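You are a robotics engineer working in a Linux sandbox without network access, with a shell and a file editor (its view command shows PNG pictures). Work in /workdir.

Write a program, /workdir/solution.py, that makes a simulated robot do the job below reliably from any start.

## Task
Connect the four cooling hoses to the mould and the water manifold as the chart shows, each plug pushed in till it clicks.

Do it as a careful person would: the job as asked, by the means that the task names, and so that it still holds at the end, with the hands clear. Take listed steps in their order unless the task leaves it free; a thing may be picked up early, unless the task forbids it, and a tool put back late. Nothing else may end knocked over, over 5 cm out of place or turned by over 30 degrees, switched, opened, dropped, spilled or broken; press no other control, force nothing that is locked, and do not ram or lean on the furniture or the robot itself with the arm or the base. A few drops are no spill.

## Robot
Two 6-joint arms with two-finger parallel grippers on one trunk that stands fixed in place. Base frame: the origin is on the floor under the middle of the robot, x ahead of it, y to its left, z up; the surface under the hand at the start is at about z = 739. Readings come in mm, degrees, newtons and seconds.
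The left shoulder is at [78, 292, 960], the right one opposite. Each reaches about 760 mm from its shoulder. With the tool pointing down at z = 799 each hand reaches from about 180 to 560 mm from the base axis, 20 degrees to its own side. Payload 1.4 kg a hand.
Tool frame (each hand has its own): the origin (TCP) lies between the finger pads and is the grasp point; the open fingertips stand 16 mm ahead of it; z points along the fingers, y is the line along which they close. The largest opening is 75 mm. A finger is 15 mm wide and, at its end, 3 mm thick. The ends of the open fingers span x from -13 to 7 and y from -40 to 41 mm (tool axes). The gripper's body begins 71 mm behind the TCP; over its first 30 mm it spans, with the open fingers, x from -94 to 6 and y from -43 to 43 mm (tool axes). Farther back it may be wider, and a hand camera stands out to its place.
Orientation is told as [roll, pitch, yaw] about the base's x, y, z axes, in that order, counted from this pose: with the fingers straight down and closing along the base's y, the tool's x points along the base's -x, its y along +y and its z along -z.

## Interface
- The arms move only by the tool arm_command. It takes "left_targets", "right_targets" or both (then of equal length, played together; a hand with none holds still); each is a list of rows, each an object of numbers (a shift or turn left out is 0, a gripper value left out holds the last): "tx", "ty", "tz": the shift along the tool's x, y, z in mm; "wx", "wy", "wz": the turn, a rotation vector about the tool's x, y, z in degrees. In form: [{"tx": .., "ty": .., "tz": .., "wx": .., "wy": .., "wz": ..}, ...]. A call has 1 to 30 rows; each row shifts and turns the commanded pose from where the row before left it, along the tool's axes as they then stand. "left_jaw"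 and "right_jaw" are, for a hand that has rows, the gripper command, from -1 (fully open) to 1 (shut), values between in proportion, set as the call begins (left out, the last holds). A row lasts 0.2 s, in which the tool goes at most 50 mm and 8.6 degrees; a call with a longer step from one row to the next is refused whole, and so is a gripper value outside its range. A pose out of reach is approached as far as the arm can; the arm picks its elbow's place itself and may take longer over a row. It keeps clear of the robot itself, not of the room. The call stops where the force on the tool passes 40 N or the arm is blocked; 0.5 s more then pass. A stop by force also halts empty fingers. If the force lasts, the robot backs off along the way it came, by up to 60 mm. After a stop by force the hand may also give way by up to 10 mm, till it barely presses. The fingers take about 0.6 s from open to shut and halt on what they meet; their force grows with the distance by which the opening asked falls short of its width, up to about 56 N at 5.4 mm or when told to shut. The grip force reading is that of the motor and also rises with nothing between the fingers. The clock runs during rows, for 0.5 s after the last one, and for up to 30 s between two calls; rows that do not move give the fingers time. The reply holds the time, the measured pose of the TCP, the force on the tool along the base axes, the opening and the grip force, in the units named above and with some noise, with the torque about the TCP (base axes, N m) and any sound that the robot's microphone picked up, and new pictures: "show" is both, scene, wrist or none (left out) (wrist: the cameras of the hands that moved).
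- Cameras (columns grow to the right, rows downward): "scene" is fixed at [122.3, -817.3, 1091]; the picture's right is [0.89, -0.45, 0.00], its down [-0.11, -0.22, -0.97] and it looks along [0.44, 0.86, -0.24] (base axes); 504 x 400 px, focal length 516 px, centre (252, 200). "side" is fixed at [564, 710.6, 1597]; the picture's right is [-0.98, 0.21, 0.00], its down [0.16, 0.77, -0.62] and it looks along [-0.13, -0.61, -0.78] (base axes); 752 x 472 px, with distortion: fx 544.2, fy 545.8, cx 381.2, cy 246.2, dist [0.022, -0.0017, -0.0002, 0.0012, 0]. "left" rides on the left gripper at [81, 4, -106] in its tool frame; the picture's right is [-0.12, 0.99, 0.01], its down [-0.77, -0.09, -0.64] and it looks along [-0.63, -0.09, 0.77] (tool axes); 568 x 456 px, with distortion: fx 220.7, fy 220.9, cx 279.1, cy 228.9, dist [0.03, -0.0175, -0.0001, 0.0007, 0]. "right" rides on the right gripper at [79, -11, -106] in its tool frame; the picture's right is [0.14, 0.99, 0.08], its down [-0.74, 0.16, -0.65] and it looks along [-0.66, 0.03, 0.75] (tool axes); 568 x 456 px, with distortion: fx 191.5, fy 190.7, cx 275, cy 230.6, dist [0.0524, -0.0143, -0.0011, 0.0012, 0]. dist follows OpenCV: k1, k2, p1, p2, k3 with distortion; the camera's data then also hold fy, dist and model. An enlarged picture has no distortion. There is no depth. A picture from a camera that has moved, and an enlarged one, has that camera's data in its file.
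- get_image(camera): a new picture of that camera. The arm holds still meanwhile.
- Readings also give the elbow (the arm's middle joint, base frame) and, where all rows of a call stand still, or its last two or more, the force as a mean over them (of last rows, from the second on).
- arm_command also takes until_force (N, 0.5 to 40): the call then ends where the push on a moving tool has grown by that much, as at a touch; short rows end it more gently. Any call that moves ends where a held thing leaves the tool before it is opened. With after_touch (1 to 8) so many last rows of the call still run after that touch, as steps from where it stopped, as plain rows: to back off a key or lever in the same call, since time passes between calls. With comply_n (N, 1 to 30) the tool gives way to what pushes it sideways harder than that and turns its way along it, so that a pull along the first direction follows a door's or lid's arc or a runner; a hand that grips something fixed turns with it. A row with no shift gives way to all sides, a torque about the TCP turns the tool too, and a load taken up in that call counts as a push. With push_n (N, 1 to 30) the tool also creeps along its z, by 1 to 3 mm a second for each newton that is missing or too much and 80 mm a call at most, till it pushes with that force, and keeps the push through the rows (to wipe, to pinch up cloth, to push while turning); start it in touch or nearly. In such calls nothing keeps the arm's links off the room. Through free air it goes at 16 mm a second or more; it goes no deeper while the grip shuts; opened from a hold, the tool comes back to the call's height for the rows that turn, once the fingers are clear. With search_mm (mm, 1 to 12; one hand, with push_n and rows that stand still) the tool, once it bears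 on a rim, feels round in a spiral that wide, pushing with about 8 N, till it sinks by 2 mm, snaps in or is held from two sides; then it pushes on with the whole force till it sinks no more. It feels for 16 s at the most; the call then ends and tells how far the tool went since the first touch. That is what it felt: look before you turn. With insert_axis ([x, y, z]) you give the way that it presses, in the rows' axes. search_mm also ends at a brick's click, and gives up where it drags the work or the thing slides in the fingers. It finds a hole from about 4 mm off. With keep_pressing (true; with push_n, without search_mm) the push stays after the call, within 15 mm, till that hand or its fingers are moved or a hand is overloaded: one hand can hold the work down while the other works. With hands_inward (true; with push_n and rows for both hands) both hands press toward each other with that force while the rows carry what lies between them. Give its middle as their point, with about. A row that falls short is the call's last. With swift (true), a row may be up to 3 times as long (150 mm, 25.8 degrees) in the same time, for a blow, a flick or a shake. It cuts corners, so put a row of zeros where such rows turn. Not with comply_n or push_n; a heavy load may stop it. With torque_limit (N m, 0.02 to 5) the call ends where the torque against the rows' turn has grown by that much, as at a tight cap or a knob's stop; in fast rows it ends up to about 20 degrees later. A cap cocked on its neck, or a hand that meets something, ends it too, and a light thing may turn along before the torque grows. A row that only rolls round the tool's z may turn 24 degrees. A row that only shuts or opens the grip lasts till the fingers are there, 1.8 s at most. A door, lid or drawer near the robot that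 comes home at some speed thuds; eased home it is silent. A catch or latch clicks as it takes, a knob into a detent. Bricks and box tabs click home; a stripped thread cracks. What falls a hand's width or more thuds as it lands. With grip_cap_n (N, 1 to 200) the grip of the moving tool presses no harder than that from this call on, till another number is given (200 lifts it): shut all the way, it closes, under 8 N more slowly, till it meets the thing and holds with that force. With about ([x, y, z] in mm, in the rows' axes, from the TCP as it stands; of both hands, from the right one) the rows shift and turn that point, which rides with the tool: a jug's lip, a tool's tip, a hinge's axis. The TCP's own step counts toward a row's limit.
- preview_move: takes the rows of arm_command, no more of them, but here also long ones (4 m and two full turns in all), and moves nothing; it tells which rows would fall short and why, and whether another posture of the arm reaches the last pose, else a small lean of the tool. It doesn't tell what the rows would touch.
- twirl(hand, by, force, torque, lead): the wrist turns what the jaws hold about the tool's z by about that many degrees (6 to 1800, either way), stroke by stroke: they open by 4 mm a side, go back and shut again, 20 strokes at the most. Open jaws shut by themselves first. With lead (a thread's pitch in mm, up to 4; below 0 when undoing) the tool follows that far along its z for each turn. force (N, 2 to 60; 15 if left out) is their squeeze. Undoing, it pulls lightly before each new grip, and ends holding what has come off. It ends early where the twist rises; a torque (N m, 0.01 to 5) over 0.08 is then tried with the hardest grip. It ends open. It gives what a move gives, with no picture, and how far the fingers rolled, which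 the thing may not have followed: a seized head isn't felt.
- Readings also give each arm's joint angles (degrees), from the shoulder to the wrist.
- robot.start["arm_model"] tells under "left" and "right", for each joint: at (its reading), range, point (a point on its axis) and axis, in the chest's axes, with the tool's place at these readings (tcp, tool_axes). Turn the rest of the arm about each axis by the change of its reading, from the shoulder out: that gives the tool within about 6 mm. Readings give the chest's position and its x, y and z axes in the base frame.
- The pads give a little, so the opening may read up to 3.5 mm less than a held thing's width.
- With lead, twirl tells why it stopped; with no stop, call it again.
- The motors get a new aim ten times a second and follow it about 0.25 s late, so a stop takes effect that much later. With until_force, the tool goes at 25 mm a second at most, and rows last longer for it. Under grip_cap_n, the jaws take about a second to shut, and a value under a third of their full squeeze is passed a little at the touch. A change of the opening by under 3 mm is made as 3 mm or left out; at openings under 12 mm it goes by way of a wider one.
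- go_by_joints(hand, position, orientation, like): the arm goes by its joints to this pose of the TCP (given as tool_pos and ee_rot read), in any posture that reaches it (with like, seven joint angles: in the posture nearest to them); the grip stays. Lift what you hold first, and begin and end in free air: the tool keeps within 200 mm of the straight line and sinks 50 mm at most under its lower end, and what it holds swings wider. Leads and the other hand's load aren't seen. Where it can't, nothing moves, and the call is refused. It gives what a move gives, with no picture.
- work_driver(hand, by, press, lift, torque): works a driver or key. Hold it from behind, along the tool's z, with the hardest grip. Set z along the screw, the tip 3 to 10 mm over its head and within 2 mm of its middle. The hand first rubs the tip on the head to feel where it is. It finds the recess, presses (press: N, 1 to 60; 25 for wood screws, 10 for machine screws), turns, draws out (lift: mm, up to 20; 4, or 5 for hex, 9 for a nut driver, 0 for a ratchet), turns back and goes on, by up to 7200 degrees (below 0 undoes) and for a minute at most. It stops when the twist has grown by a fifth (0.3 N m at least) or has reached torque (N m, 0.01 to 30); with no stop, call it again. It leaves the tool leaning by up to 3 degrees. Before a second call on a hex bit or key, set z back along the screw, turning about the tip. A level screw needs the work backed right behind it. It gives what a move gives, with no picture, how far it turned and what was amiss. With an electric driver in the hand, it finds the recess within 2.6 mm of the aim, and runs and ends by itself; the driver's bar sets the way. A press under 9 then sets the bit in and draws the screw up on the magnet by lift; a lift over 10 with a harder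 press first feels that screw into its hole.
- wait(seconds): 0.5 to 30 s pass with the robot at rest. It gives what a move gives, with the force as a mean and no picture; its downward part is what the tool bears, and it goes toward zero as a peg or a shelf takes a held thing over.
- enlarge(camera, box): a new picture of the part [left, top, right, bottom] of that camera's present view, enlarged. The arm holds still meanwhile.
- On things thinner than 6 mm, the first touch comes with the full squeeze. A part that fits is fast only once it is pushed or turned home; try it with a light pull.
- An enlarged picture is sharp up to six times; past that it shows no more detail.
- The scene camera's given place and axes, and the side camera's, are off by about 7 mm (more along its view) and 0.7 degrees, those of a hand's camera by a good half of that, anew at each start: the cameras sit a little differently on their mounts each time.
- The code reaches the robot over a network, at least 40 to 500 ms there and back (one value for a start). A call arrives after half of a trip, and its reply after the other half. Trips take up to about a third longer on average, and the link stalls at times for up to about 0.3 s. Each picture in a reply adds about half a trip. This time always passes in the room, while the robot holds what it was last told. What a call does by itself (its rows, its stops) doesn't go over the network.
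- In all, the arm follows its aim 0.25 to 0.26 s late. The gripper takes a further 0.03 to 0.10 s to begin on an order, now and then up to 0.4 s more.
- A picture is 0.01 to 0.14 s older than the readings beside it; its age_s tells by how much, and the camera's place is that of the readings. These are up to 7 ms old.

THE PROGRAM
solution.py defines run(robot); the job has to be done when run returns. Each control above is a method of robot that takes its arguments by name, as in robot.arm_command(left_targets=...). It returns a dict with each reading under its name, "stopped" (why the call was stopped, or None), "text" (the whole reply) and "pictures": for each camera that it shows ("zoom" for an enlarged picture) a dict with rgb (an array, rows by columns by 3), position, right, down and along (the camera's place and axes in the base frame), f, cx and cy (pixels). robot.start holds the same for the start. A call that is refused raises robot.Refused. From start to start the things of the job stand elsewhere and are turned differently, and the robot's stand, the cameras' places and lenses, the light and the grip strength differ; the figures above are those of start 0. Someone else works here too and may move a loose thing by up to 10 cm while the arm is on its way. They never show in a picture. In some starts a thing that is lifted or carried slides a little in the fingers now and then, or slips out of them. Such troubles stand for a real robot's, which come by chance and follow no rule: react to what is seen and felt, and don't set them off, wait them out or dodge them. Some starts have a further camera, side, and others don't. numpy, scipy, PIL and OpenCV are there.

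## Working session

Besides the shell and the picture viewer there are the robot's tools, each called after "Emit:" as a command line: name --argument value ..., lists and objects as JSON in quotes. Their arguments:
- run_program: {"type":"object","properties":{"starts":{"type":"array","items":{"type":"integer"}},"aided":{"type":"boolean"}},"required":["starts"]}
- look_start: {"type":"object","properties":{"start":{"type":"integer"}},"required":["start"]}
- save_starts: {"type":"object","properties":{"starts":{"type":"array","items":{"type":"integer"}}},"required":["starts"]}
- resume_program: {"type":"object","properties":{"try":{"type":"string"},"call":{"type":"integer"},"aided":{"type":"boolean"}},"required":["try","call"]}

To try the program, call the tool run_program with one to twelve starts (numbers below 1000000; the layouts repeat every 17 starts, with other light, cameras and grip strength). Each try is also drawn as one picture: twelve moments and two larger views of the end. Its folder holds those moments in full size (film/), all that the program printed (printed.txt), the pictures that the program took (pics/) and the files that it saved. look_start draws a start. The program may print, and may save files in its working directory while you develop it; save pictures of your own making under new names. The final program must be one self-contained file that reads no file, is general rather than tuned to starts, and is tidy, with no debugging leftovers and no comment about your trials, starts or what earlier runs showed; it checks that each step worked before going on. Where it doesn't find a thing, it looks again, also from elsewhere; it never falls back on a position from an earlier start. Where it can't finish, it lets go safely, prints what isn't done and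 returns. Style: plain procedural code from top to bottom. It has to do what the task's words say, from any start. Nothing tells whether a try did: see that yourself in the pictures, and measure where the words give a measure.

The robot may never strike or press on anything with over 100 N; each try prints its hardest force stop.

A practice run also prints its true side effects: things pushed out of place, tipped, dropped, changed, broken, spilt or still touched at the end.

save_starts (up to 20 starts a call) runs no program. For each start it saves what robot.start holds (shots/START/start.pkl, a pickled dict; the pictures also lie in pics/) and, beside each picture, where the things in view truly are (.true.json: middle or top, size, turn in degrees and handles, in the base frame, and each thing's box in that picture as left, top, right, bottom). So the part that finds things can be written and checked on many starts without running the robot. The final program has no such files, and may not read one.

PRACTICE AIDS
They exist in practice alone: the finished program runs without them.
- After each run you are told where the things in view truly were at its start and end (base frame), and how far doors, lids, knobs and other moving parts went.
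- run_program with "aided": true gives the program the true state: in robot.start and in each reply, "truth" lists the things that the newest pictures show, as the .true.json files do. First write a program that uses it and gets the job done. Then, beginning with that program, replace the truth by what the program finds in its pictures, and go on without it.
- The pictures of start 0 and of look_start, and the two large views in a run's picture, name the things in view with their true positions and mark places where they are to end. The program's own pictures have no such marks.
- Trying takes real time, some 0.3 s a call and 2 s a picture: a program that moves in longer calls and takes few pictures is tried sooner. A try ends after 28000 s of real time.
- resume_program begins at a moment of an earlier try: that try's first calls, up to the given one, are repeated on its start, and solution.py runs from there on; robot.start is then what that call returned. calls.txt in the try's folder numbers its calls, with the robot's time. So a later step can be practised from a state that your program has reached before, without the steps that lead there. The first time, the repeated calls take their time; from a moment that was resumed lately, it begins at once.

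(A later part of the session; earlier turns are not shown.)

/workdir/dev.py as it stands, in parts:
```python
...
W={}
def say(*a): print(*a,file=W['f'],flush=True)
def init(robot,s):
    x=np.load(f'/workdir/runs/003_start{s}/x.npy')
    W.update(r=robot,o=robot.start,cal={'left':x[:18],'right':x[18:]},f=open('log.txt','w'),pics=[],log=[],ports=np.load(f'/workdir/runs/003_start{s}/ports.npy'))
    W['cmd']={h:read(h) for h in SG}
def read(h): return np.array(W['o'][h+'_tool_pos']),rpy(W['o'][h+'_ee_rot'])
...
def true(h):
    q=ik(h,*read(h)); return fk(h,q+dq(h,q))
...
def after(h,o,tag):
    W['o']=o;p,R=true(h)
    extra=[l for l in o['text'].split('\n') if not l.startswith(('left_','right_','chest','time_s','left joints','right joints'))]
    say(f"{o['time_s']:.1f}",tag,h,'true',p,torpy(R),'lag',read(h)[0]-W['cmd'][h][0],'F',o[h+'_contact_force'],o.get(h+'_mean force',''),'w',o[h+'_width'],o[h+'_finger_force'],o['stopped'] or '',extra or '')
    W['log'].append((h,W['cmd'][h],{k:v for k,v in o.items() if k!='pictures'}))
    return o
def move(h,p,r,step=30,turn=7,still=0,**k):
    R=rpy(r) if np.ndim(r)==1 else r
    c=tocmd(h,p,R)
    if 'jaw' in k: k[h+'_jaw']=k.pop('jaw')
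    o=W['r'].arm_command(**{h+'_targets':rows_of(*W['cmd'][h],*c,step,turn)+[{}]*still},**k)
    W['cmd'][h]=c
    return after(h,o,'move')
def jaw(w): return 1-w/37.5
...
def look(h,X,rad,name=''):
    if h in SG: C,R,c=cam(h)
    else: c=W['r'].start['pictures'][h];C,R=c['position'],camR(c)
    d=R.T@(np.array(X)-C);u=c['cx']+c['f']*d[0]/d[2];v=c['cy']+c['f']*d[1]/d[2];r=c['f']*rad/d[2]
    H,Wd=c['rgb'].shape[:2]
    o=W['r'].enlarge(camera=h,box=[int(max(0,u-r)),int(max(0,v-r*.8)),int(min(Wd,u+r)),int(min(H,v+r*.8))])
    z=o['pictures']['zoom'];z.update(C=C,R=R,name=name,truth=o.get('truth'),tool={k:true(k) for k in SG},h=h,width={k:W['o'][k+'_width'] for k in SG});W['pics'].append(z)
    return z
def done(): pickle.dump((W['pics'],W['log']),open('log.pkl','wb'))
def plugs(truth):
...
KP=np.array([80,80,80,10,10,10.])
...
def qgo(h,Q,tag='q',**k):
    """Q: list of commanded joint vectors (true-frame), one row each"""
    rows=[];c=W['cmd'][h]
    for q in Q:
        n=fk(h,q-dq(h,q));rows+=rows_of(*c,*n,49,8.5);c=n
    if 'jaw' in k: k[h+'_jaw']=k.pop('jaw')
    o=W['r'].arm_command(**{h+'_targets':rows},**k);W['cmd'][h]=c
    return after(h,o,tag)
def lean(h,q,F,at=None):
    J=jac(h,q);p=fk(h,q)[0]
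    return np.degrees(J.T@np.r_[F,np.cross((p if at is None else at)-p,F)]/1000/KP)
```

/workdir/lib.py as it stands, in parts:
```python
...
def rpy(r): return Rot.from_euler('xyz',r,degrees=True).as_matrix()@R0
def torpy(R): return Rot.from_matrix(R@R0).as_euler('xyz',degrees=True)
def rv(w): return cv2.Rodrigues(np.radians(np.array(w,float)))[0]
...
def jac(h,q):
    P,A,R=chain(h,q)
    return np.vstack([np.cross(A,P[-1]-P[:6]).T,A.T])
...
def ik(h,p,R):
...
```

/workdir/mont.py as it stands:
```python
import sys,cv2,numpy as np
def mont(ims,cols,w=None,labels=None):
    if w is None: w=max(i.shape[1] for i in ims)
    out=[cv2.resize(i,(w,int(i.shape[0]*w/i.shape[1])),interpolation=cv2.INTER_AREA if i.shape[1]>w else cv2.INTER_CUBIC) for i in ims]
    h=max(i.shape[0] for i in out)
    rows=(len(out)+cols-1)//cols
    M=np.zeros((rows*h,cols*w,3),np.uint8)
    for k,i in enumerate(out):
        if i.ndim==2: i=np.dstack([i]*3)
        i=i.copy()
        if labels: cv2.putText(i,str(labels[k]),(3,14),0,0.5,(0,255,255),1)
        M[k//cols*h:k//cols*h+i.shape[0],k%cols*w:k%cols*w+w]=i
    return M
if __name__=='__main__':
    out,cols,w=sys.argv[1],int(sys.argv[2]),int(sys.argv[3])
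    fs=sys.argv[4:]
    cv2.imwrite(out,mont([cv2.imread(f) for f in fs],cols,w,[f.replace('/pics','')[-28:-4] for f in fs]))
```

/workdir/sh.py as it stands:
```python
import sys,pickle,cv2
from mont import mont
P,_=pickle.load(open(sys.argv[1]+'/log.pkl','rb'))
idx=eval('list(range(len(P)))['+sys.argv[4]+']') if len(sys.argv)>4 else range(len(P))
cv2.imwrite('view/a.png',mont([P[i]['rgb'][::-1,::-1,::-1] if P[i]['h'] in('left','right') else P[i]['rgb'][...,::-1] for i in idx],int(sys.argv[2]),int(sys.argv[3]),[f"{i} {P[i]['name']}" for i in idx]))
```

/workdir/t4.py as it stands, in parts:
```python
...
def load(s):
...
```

View /workdir/view/a.png

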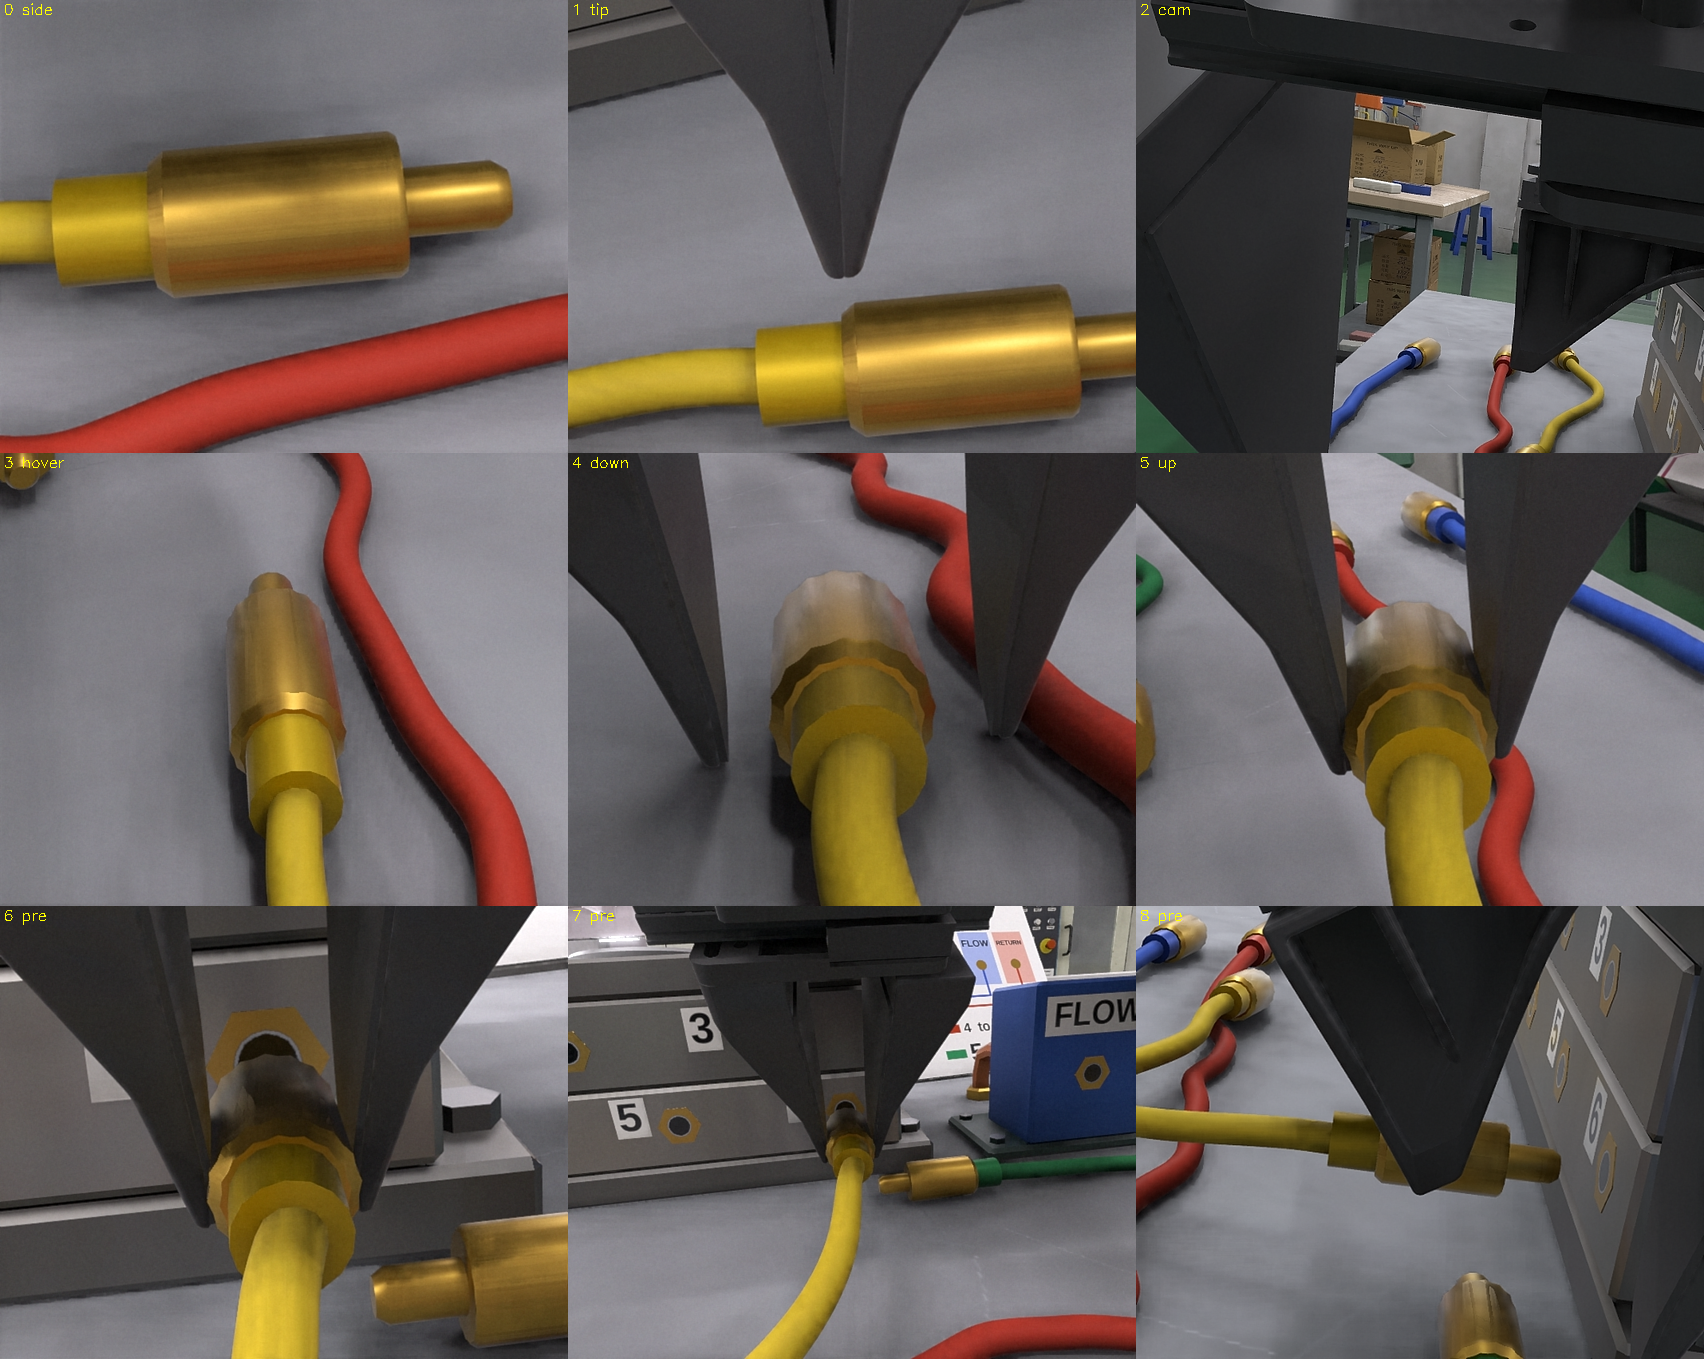

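```bash
cd /workdir; cat > solution.py <<'E'
import sys; sys.path.insert(0,'/workdir')
from dev import *
def run(robot):
    init(robot,0)
    try: go()
    finally: done()
def go():
    L,Rr='left','right';PI=-33
    c=np.array([414.5,105,748.4]);d=np.array([-7,-26,0])/27;yaw=-105
    move(Rr,[415,-150,820],[0,-35,85])
    g=c-10*d+[0,0,7]
    move(L,g+[0,0,60],[0,PI,yaw],jaw=jaw(32))
    move(L,g+[0,0,15],[0,PI,yaw],step=10)
    move(L,g+[0,0,-4],[0,PI,yaw],still=2)
    move(L,g+[0,0,0],[0,PI,yaw],jaw=1,still=4)
    move(L,g+[0,0,50],[0,PI,yaw],step=10)
    look(L,true(L)[0],35,'up')
    P=W['ports'][5];M=rv([0,0,-4.3]);n=M[:,0];R=rpy([0,PI,-4.3])
    tip=R.T@M@[40,0,-7]
    t=lambda x,y=0,z=0:P+M@[x,y,z]-R@tip
    def at():
        p,Rt=true(L);return M.T@(p+Rt@tip-P)
    def Q(x,y=0,z=0,F=(0,0,0)):
        q=ik(L,t(x,y,z),R);return q+lean(L,q,M@F,P+M@[x,y,z])
    move(L,t(-25)+[0,0,15],R,step=10)
    move(L,t(-10),R,step=5,still=2)
    look(L,true(L)[0],35,'pre');look(Rr,P-20*n,50,'pre')
    best=None
    for y,z in ((0,0),(-2,0),(2,0),(0,2),(0,-2),(-4,0),(4,0),(0,4),(0,-4)):
        qgo(L,[Q(-10,y,z)]*3+[Q(x,y,z) for x in (-8,-6,-4,-2,-2)],'#');a=at()
        o=qgo(L,[Q(0,y,z),Q(2,y,z),Q(2,y,z,(1,0,0)),Q(2,y,z,(2,0,0)),Q(2,y,z,(3,0,0))]+[Q(2,y,z,(3,0,0))]*2,'#');b=at()
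        say('probe',y,z,a,b,o['left_mean force'],'click' in o['text'])
        if best is None or b[0]>best[0]:best=b;yz=(y,z)
        if 'click' in o['text']: return
    y,z=yz
    qgo(L,[Q(-10,y,z)]*3+[Q(x,y,z) for x in (-8,-6,-4,-2,0,2)],'#')
    for F in (3,6,9,12,15,18,21,24,27,30):
        x=at()[0]
        o=qgo(L,[Q(x,*best[1:],(F-1.5,0,0))]+[Q(x,*best[1:],(F,0,0))]*3);say(F,at())
        if 'click' in o['text'] or o['stopped']: say(o['text'][-200:],[k for k in o if 'click' in k or 'sound' in k]);break
    look(L,true(L)[0],35,'in');look(Rr,P-20*n,50,'in')
    b=at()
    for F in (20,25,30):
        o=qgo(L,[Q(*b,(F-2.5,0,0))]+[Q(*b,(F,0,0))]*3);say(F,at())
        if o['stopped']: break
    look(L,true(L)[0],35,'in');look(Rr,P-20*n,50,'in')
    qgo(L,[Q(*b,(f,0,0)) for f in np.linspace(F,0,9)]+[Q(*b)]);say(at())
    qgo(L,[Q(*b)]*3,jaw=jaw(30))
    move(L,t(-5)+[0,0,50],R,step=10)
    z=look(Rr,P-20*n,50,'out');look('side',[420,150,760],260);look(L,P,60,'out')
    say(plugs(z['truth']))
E
```

```text
(no output)
```

Emit:
run_program --starts '[0]' --aided true

```text
start 0: the program ran to its end; ended at 82 s after 51 calls; force stops 1, the hardest at 40 N; side effects: none; picture: runs/006_start0/film.png
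truly, at the start (base frame, mm): blue hose middle [311.0, 59.0, 744.0]; blue hose plug middle [349.0, 340.0, 748.0], turned -16.0 degrees; blue hose plug middle [307.0, -226.0, 748.0], turned -180.0 degrees; red hose middle [389.0, 82.0, 744.0]; red hose plug middle [412.0, 356.0, 748.0], turned -4.0 degrees; red hose plug middle [363.0, -192.0, 748.0], turned 167.0 degrees; yellow hose middle [457.0, 258.0, 745.0]; yellow hose plug middle [455.0, 404.0, 748.0], turned -164.0 degrees; yellow hose plug middle [421.0, 112.0, 748.0], turned -14.0 degrees; green hose middle [445.0, -163.0, 745.0]; green hose plug middle [456.0, -22.0, 748.0], turned 177.0 degrees; green hose plug middle [450.0, -303.0, 748.0], turned 7.0 degrees
truly, at the end (base frame, mm): blue hose middle [309.0, 62.0, 744.0]; blue hose plug middle [343.0, 344.0, 748.0], turned -10.0 degrees; blue hose plug middle [309.0, -222.0, 748.0], turned -176.0 degrees; red hose middle [334.0, 99.0, 744.0]; red hose plug middle [366.0, 371.0, 748.0], turned -12.0 degrees; red hose plug middle [362.0, -169.0, 748.0], turned -164.0 degrees; yellow hose middle [368.0, 184.0, 745.0]; yellow hose plug middle [385.0, 331.0, 748.0], turned -175.0 degrees; yellow hose plug middle [331.0, 37.0, 748.0], turned -7.0 degrees; green hose middle [445.0, -163.0, 745.0]; green hose plug middle [456.0, -22.0, 748.0], turned 177.0 degrees; green hose plug middle [450.0, -303.0, 748.0], turned 7.0 degrees; cooling chart middle [823.0, -122.0, 866.0], turned -84.0 degrees
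```

```bash
cd /workdir; D=$(ls -d runs/* | tail -1); grep -v '#' $D/log.txt | tail -n +8; python3 sh.py $D 4 450; tail -3 $D/calls.txt
```

```text
18.8 move left true [427.41  16.25 784.06] [  0.42 -32.94  -4.84] lag [-1.41  1.83 -0.76] F [-1.1, 0.5, -1.7] [-1.84, 1.48, 0.39] w 17.4 55.4  
probe 0 0 [-3.88  1.   -0.22] [4.73 1.44 2.4 ] [-4.06, 1.7, -0.43] False
probe -2 0 [-2.68 -1.3   0.17] [ 4.53 -0.96  1.45] [-2.71, 0.1, -0.46] False
probe 2 0 [-3.36  1.93  0.31] [4.6  2.91 1.42] [-3.19, 1.12, -0.99] False
probe 0 2 [-3.7  -1.11  2.68] [4.45 0.78 4.19] [-2.18, 0.08, -0.45] False
probe 0 -2 [-2.85 -0.14 -1.94] [ 6.28  0.8  -0.02] [-2.15, 1.31, -1.42] False
probe -4 0 [-2.89 -3.44  0.88] [ 4.51 -2.53  2.42] [-4.52, 2.74, -0.25] False
probe 4 0 [-3.75  2.19  1.79] [4.49 3.61 3.47] [-4.2, 2.13, -0.35] False
probe 0 4 [-2.8  -0.99  5.14] [4.67 0.32 7.34] [-3.83, 1.45, -0.08] False
probe 0 -4 [-3.32 -0.66 -2.32] [ 7.28  0.49 -0.3 ] [-3.15, 2.26, -0.98] False
60.5 q left true [444.52  13.38 785.15] [  0.21 -34.    -4.26] lag [-13.75   3.32 -11.37] F [0.2, 0.8, -1.7] [-1.07, 0.46, -2.48] w 17.4 56.0  
3 [5.83 0.35 1.06]
61.9 q left true [448.78  13.82 785.28] [  0.21 -33.79  -4.25] lag [-33.51   7.03 -24.96] F [-5.2, 2.0, -2.4] [-5.56, 1.68, -3.32] w 17.4 55.8  
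6 [10.02  1.11  1.05]
63.3 q left true [452.75  14.05 785.01] [  0.41 -33.99  -3.96] lag [-51.74   9.44 -40.25] F [-12.0, 2.3, -1.2] [-12.33, 3.21, -1.38] w 17.4 56.6  
9 [13.98  1.94  0.91]
64.7 q left true [453.84  14.83 785.61] [  0.6  -33.79  -4.05] lag [-71.92  11.29 -56.  ] F [-17.7, 4.4, 0.5] [-18.97, 5.7, 0.07] w 17.4 55.9  
12 [14.99  2.83  1.38]
66.1 q left true [454.73  14.62 785.79] [  0.61 -33.89  -3.95] lag [-88.38  11.16 -72.99] F [-22.2, 8.4, 0.0] [-24.47, 8.57, 0.53] w 17.4 56.0  
15 [15.9   2.75  1.62]
67.5 q left true [455.24  15.1  786.69] [  0.7  -33.89  -3.95] lag [-104.19   10.75  -90.22] F [-25.2, 6.2, -0.9] [-25.88, 7.02, -2.07] w 17.4 55.6  
18 [16.37  3.32  2.53]
68.9 q left true [456.44  15.27 787.16] [  0.8  -34.09  -3.95] lag [-117.81    9.1  -108.63] F [-29.9, 8.1, -0.1] [-30.77, 8.07, -1.41] w 17.4 55.6  
21 [17.58  3.62  3.14]
70.0 q left true [448.51  14.27 784.9 ] [  0.42 -31.99  -4.62] lag [-140.18    5.   -130.88] F [-0.8, 0.7, -0.6]  w 17.4 55.8 stopped in row 3 (left hand): the force on the tool passed its limit at 40 N (the readings are from after the stop); the commanded pose is now the measured one ['stops so far: 1, the hardest at 40 N', 'stopped in row 3 (left hand): the force on the tool passed its limit at 40 N (the readings are from after the stop); the commanded pose is now the measured one']
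24 [ 9.5   1.38 -0.6 ]
0]]
stops so far: 1, the hardest at 40 N
stopped in row 3 (left hand): the force on the tool passed its limit at 40 N (the readings are from after the stop); the commanded pose is now the measured one []
71.8 q left true [422.24  26.16 777.11] [  2.49 -28.36  -7.24] lag [-140.59   19.85 -112.16] F [-1.3, 0.1, -1.3] [-1.48, 1.71, -0.83] w 17.4 56.7  ['stops so far: 1, the hardest at 40 N']
20 [-18.16  10.47 -10.87]
73.2 q left true [443.81  20.25 788.26] [  1.39 -32.62  -4.82] lag [-140.95    9.98 -132.69] F [-2.6, 0.9, -0.6] [-5.16, 2.6, 0.34] w 17.4 55.5  ['stops so far: 1, the hardest at 40 N']
25 [4.44 7.32 3.21]
74.6 q left true [445.77  20.54 784.77] [  1.81 -32.04  -4.03] lag [-157.79    3.32 -170.  ] F [-7.9, 0.5, 1.6] [-9.21, 2.14, 0.91] w 17.4 55.8  ['stops so far: 1, the hardest at 40 N']
30 [ 6.29  8.51 -0.68]
77.5 q left true [298.54  66.66 765.58] [  7.2   -4.37 -18.65] lag [-151.87   50.23  -22.84] F [1.2, -1.1, 3.5]  w 17.4 56.1  ['stops so far: 1, the hardest at 40 N']
[-152.25   37.89  -37.29]
79.5 q left true [288.49  73.03 764.24] [  7.25  -1.71 -18.62] lag [-162.17   56.53  -24.44] F [0.9, -0.4, 3.7] [0.98, -0.37, 2.73] w 28.4 1.2  ['stops so far: 1, the hardest at 40 N']
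81.9 move left true [291.5   67.   807.05] [  8.51   0.56 -18.5 ] lag [-144.28   50.98  -31.94] F [0.5, -0.4, -0.6]  w 31.0 0.0  ['stops so far: 1, the hardest at 40 N']
{'blue': [(array([343., 344., 748.]), array([0.19, 0.98, 0.  ])), (array([ 309., -222.,  748.]), array([ 0.07, -1.  ,  0.  ]))], 'red': [(array([366., 371., 748.]), array([0.22, 0.97, 0.  ])), (array([ 362., -169.,  748.]), array([ 0.29, -0.96,  0.  ]))], 'yellow': [(array([385., 331., 748.]), array([-0.07,  1.  ,  0.  ])), (array([331.,  37., 748.]), array([-0.22, -0.98,  0.  ]))], 'green': [(array([456., -22., 748.]), array([0.07, 1.  , 0.  ])), (array([ 450., -303.,  748.]), array([ 0.15, -0.99,  0.  ]))]}
49 82.0 s enlarge
50 82.1 s enlarge
51 82.2 s enlarge
```

View /workdir/view/a.png

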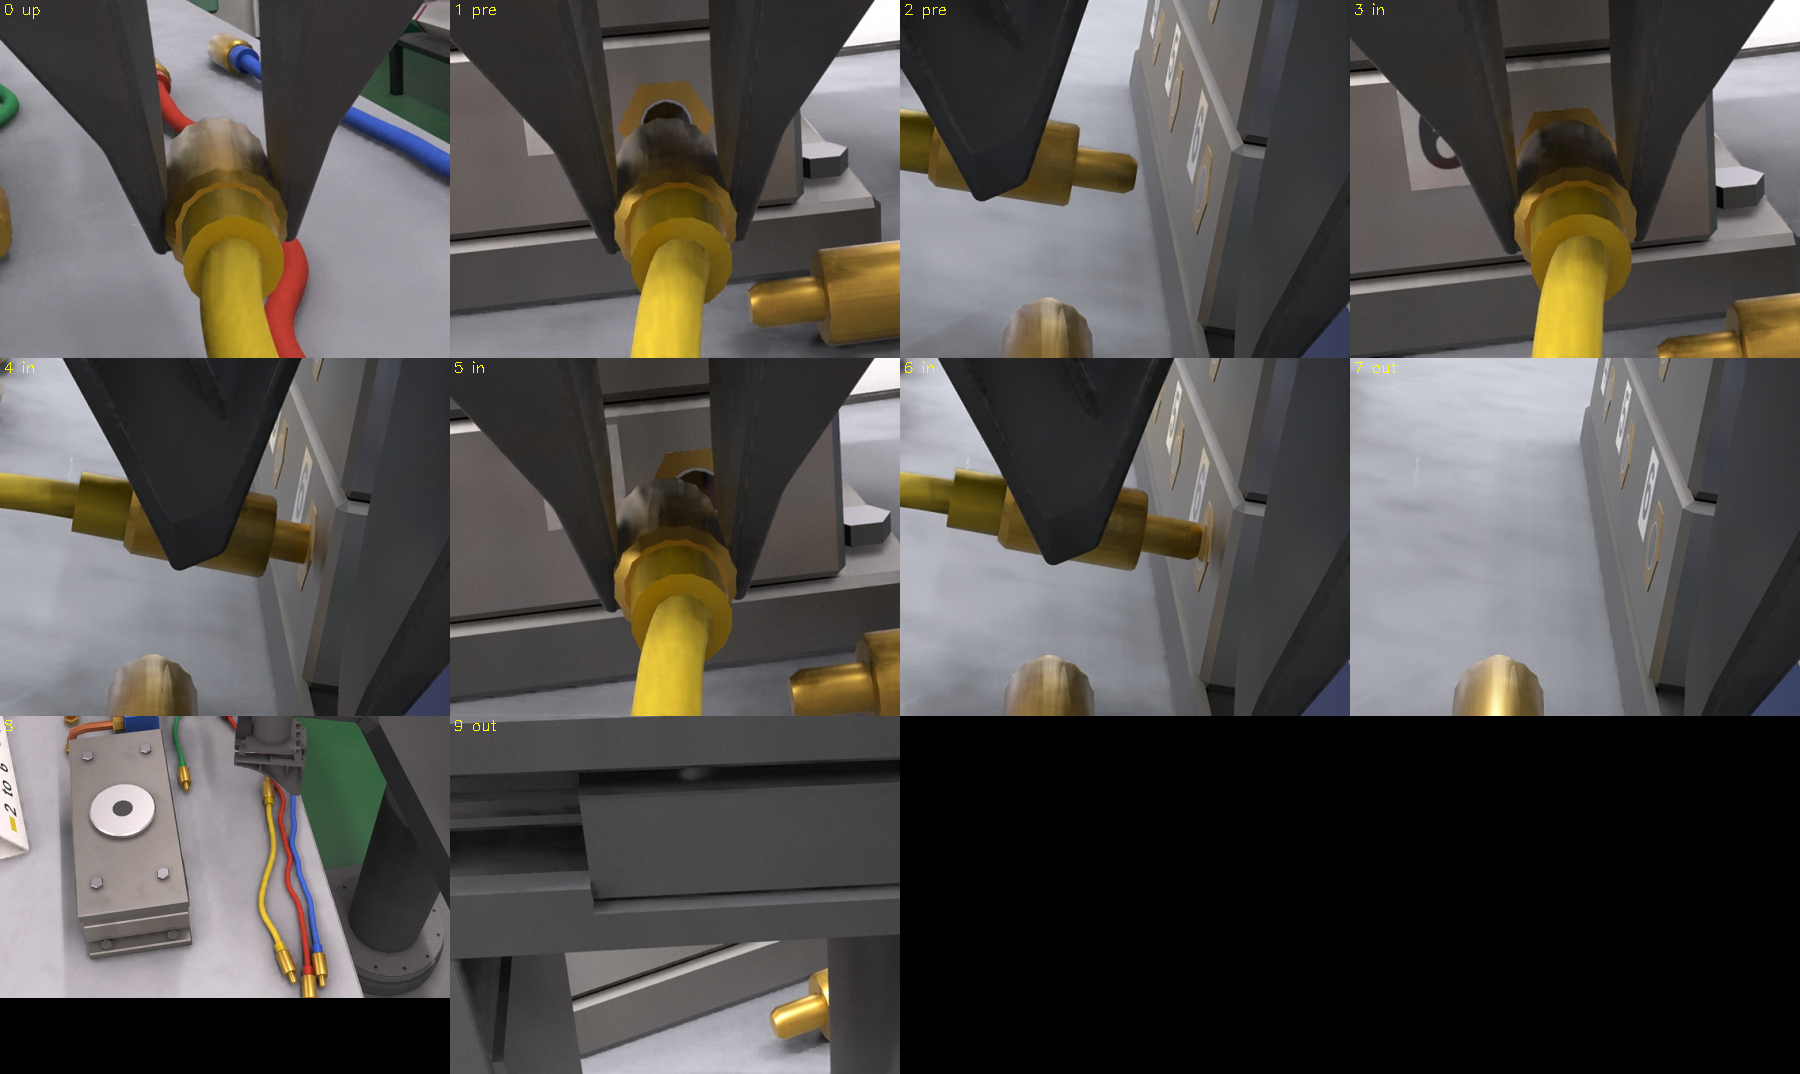

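```bash
cd /workdir; cat > t7.py <<'E'
from dev import *
P,L=pickle.load(open(sys.argv[1]+'/log.pkl','rb'))
for h,cmd,o in L:
    if h=='left' and float(sys.argv[2])<o['time_s']<float(sys.argv[3]) and 'left_mean force' in o:
        q=ik(h,np.array(o[h+'_tool_pos']),rpy(o[h+'_ee_rot']));J=jac(h,q)
        t=np.radians(q-ik(h,*cmd))*KP;w=np.linalg.solve(J.T,t)
        print(o['left_mean force'],o['left_ft_torque'],'model',w[:3]*1000,w[3:],'tau',t,J.T@np.r_[np.array(o['left_mean force'])/1000,o['left_ft_torque']])
E
python3 t7.py runs/006_start0 59 70
```

```text
[-1.07, 0.46, -2.48] [-0.02, 0.04, -0.07] model [ 1.06 -2.98 -1.  ] [0.69 0.69 0.23] tau [-0.64  0.98  0.26  0.45  0.15  0.05] [-0.19  1.35  1.16  0.48  0.18  0.06]
[-5.56, 1.68, -3.32] [0.02, 0.04, -0.08] model [-3.57 -1.15 -0.62] [0.36 0.41 0.1 ] tau [-1.37  1.18  1.48  1.06  0.44  0.05] [-0.98  2.49  3.    1.54  0.42  0.13]
[-12.33, 3.21, -1.38] [-0.01, -0.54, 0.03] model [-7.84 -0.53 -0.8 ] [0.27 0.12 0.14] tau [-2.27  1.61  2.62  1.63  0.62 -0.01] [-2.15  2.18  4.25  2.3   0.4   0.1 ]
[-18.97, 5.7, 0.07] [-0.78, -1.17, -0.19] model [-15.94   3.42  -0.07] [-0.5  -0.93 -0.14] tau [-3.24  1.45  4.32  2.25  0.86 -0.04] [-3.22  1.65  5.31  2.73  0.89 -0.06]
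[-24.47, 8.57, 0.53] [-1.1, -1.63, -0.38] model [-19.7    3.96  -0.08] [-0.58 -1.07 -0.15] tau [-4.08  1.83  5.35  2.82  1.1  -0.06] [-3.79  1.9   6.83  3.49  1.02  0.04]
[-25.88, 7.02, -2.07] [-0.67, -1.34, -0.36] model [-23.98   5.13   0.37] [-0.76 -1.28 -0.22] tau [-4.87  2.01  6.43  3.43  1.34 -0.06] [-4.78  3.61  8.13  4.24  1.3   0.19]
[-30.77, 8.07, -1.41] [-1.06, -2.11, -0.29] model [-27.08   5.41   0.36] [-0.76 -1.29 -0.23] tau [-5.62  2.43  7.35  3.99  1.56 -0.05] [-5.64  3.19  8.71  4.34  1.36 -0.04]
```

```bash
cd /workdir; python3 - <<'E'
s=open('dev.py').read()
s=s.replace("    W['o']=o;p,R=true(h)\n","    W['o']=o;p,R=true(h)\n    if o['stopped']: W['cmd'][h]=read(h)\n")
open('dev.py','w').write(s)
s=open('solution.py').read()
s=s.replace("    g=c-10*d+[0,0,7]\n","""    P=W['ports'][5];M=rv([0,0,-4.3])
    for pi,dz in ((-25,7),(-29,7),(-33,7),(-37,7),(-15,46),(-20,46),(-25,46)):
        move(L,P+M@[-55,60,dz],[0,pi,-4.3],jaw=jaw(18))
        move(L,P+M@[-12,60,dz],[0,pi,-4.3],step=4,still=2)
        say('touch',pi,M.T@(true(L)[0]-P),torpy(true(L)[1]))
        move(L,P+M@[-55,60,dz],[0,pi,-4.3])
    g=c-19*d+[0,0,7]
""")
s=s.replace("((0,0),(-2,0),(2,0),(0,2),(0,-2),(-4,0),(4,0),(0,4),(0,-4))","((0,-3),(0,-5),(0,-7),(-3,-4),(3,-4))")
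s=s.replace("[40,0,-7]","[44.5,0,-7]").replace("(3,6,9,12,15,18,21,24,27,30)","(3,6,9,12,15,18,21)").replace("(20,25,30)","(15,20)")
open('solution.py','w').write(s)
E
```

```text
(no output)
```

Emit:
run_program --starts '[0]' --aided true

```text
start 0: the program ran to its end; ended at 99 s after 62 calls; force stops 0; side effects: none; picture: runs/007_start0/film.png
truly, at the start (base frame, mm): blue hose middle [311.0, 59.0, 744.0]; blue hose plug middle [349.0, 340.0, 748.0], turned -16.0 degrees; blue hose plug middle [307.0, -226.0, 748.0], turned -180.0 degrees; red hose middle [389.0, 82.0, 744.0]; red hose plug middle [412.0, 356.0, 748.0], turned -4.0 degrees; red hose plug middle [363.0, -192.0, 748.0], turned 167.0 degrees; yellow hose middle [457.0, 258.0, 745.0]; yellow hose plug middle [455.0, 404.0, 748.0], turned -164.0 degrees; yellow hose plug middle [421.0, 112.0, 748.0], turned -14.0 degrees; green hose middle [445.0, -163.0, 745.0]; green hose plug middle [456.0, -22.0, 748.0], turned 177.0 degrees; green hose plug middle [450.0, -303.0, 748.0], turned 7.0 degrees
truly, at the end (base frame, mm): blue hose middle [311.0, 59.0, 744.0]; blue hose plug middle [349.0, 340.0, 748.0], turned -16.0 degrees; blue hose plug middle [307.0, -226.0, 748.0], turned -180.0 degrees; red hose middle [386.0, 82.0, 744.0]; red hose plug middle [409.0, 356.0, 748.0], turned -9.0 degrees; red hose plug middle [363.0, -192.0, 748.0], turned 175.0 degrees; yellow hose middle [396.0, 105.0, 763.0]; yellow hose plug middle [409.0, 248.0, 750.0], turned -71.0 degrees; yellow hose plug middle [472.0, 19.0, 779.0], turned 85.0 degrees; green hose middle [445.0, -163.0, 745.0]; green hose plug middle [456.0, -22.0, 748.0], turned 177.0 degrees; green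 hose plug middle [450.0, -303.0, 748.0], turned 7.0 degrees; cooling chart middle [823.0, -122.0, 866.0], turned -84.0 degrees
```

```bash
cd /workdir; D=$(ls -d runs/* | tail -1); grep -v '#\|move' $D/log.txt | cut -c1-300; python3 sh.py $D 5 380; python3 t7.py $D 80 200
```

```text
touch -25 [-47.47  62.36  14.43] [  1.9  -18.21  -6.26]
touch -29 [-38.95  62.22  11.81] [  1.6  -24.37  -5.72]
touch -33 [-31.08  62.51  10.31] [  1.32 -29.94  -5.17]
touch -37 [-24.74  62.5    8.52] [  0.94 -35.21  -4.91]
touch -15 [-31.39  62.16  50.  ] [  0.44 -11.68  -4.81]
touch -20 [-28.29  62.03  48.2 ] [  0.24 -17.25  -4.66]
touch -25 [-24.05  62.23  48.22] [  0.44 -23.12  -4.51]
probe 0 -3 [-2.88  1.24 -2.63] [ 0.83  1.96 -1.9 ] [-4.37, 1.25, -0.21] False
probe 0 -5 [-3.83  0.59 -4.36] [ 0.08  1.72 -2.51] [-2.97, 0.41, -1.36] False
probe 0 -7 [-3.98  0.92 -5.9 ] [-2.58  1.91 -7.32] [-5.39, 1.66, 0.64] False
probe -3 -4 [-3.83 -2.03 -3.69] [-2.49 -1.04 -4.82] [-5.23, 2.09, -0.37] False
probe 3 -4 [-2.96  2.36 -3.69] [ 0.95  1.67 -2.82] [-4.14, 1.55, -0.91] False
81.5 q left true [435.12  15.53 782.15] [ -0.76 -33.2   -4.05] lag [-17.45   3.95 -11.89] F [0.7, -3.2, -1.3] [-3.56, 1.29, -1.57] w 17.4 56.1  
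3 [ 0.71  1.45 -2.47]
82.8 q left true [436.62  15.9  782.52] [ -0.86 -33.4   -3.86] lag [-36.08   7.66 -25.01] F [-3.6, 0.8, -2.2] [-4.38, 0.01, -2.17] w 17.4 56.3  
6 [ 2.2   2.03 -1.95]
84.2 q left true [440.61  15.52 783.51] [ -0.67 -34.1   -3.67] lag [-51.51   9.73 -38.67] F [-7.2, 1.5, -3.1] [-8.6, 2.43, -2.43] w 17.4 55.6  
9 [ 6.28  2.19 -0.42]
85.6 q left true [442.69  15.89 784.19] [ -0.48 -33.99  -3.76] lag [-70.8   11.47 -54.16] F [-10.4, 1.2, -1.1] [-13.76, 3.62, -1.48] w 17.4 55.8  
12 [8.31 2.74 0.18]
87.0 q left true [444.68  16.05 785.06] [ -0.38 -34.2   -3.57] lag [-87.24  12.   -70.4 ] F [-15.4, 3.4, -1.3] [-16.85, 3.73, -1.53] w 17.4 55.8  
15 [10.31  3.26  1.2 ]
88.4 q left true [450.04  15.55 787.03] [ -0.87 -34.58  -3.18] lag [-99.32  10.89 -86.43] F [-16.6, 1.7, -1.3] [-17.13, 2.06, -2.2] w 17.4 55.6  ['heard: snap']
18 [15.73  3.21  3.47]
89.8 q left true [451.72  15.83 786.71] [ -0.58 -34.38  -3.27] lag [-117.65    9.18 -106.33] F [-23.2, 3.7, -0.1] [-24.11, 4.88, -1.8] w 17.4 56.1  
21 [17.36  3.7   3.  ]
91.6 q left true [450.36  15.29 786.21] [  0.02 -33.09  -3.94] lag [-90.53   8.64 -75.71] F [-18.1, 2.2, -1.7] [-18.54, 2.63, -0.23] w 17.4 56.0  
15 [15.91  2.85  1.49]
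93.0 q left true [451.67  15.76 786.79] [  0.02 -33.29  -3.75] lag [-114.16    7.32 -105.51] F [-22.5, 1.9, -2.9] [-21.1, 2.39, -3.31] w 17.4 55.9  
20 [17.2   3.57  2.22]
95.9 q left true [445.64  14.31 784.64] [  0.02 -31.99  -4.62] lag [-6.19 -2.21 -3.27] F [-0.4, -2.4, -1.0]  w 17.4 55.9  
[11.13  0.99 -0.93]
97.2 q left true [447.25  14.87 784.81] [ -0.07 -32.18  -4.33] lag [-4.59 -1.61 -3.07] F [0.2, -0.7, 0.1] [0.83, -1.62, -0.83] w 30.4 0.0  
{'blue': [(array([349., 340., 748.]), array([0.27, 0.96, 0.  ])), (array([ 307., -226.,  748.]), array([ 0., -1.,  0.]))], 'red': [(array([409., 356., 748.]), array([0.15, 0.99, 0.  ])), (array([ 363., -192.,  748.]), array([-0.07, -1.  ,  0.  ]))], 'yellow': [(array([409., 248., 750.]), array([ 0.1
[-3.56, 1.29, -1.57] [0.01, 0.05, -0.02] model [-4.97  3.74 -0.47] [-0.84 -0.63 -0.4 ] tau [-0.36  0.26  1.46  0.42  0.37  0.04] [-0.52  1.37  1.84  0.98  0.23  0.06]
[-4.38, 0.01, -2.17] [0.08, 0.12, -0.09] model [-10.6    6.33  -0.42] [-1.36 -1.28 -0.59] tau [-1.12  0.44  2.87  0.94  0.63  0.02] [-1.31  1.71  2.04  1.09  0.53  0.1 ]
[-8.6, 2.43, -2.43] [0.04, 0.26, -0.15] model [-12.94   5.57  -0.71] [-1.13 -1.21 -0.49] tau [-1.95  0.98  3.63  1.45  0.78  0.02] [-1.61  2.73  4.    2.28  0.72  0.21]
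[-13.76, 3.62, -1.48] [0.05, 0.22, -0.11] model [-19.27   7.99  -0.04] [-1.57 -1.85 -0.64] tau [-2.9   0.98  5.05  2.06  1.02 -0.  ] [-2.54  3.08  5.47  3.24  0.95  0.22]
[-16.85, 3.73, -1.53] [0.08, 0.22, -0.08] model [-23.74   8.97   0.26] [-1.71 -2.12 -0.66] tau [-3.77  1.21  6.16  2.64  1.23 -0.04] [-3.32  3.52  6.4   3.81  1.17  0.22]
[-17.13, 2.06, -2.2] [-0.03, 0.1, -0.07] model [-24.9    8.73   0.41] [-1.62 -1.7  -0.66] tau [-4.14  1.61  6.73  3.18  1.52 -0.02] [-4.04  3.52  6.12  3.53  1.43  0.08]
[-24.11, 4.88, -1.8] [0.03, 0.18, -0.01] model [-33.57  12.38   0.77] [-2.34 -2.91 -0.88] tau [-5.3   1.58  8.56  3.79  1.72 -0.07] [-4.8   4.65  8.75  5.21  1.62  0.16]
[-18.54, 2.63, -0.23] [-0.08, -0.03, 0.03] model [-16.5    0.77  -0.8 ] [-0.02 -0.25  0.1 ] tau [-4.21  2.4   4.94  2.88  1.24 -0.1 ] [-4.11  2.73  5.91  3.58  1.35 -0.01]
[-21.1, 2.39, -3.31] [-0.03, 0.02, 0.07] model [-20.91   0.9   -0.76] [ 0.04 -0.08  0.14] tau [-5.35  3.14  6.38  3.84  1.65 -0.11] [-4.87  4.54  7.56  4.33  1.66 -0.03]
[0.83, -1.62, -0.83] [0.02, 0.03, -0.02] model [-0.4  -1.27 -0.51] [0.18 0.05 0.15] tau [-0.46  0.3   0.12  0.08  0.06 -0.09] [-0.43  0.14 -0.34 -0.27  0.18 -0.04]
```

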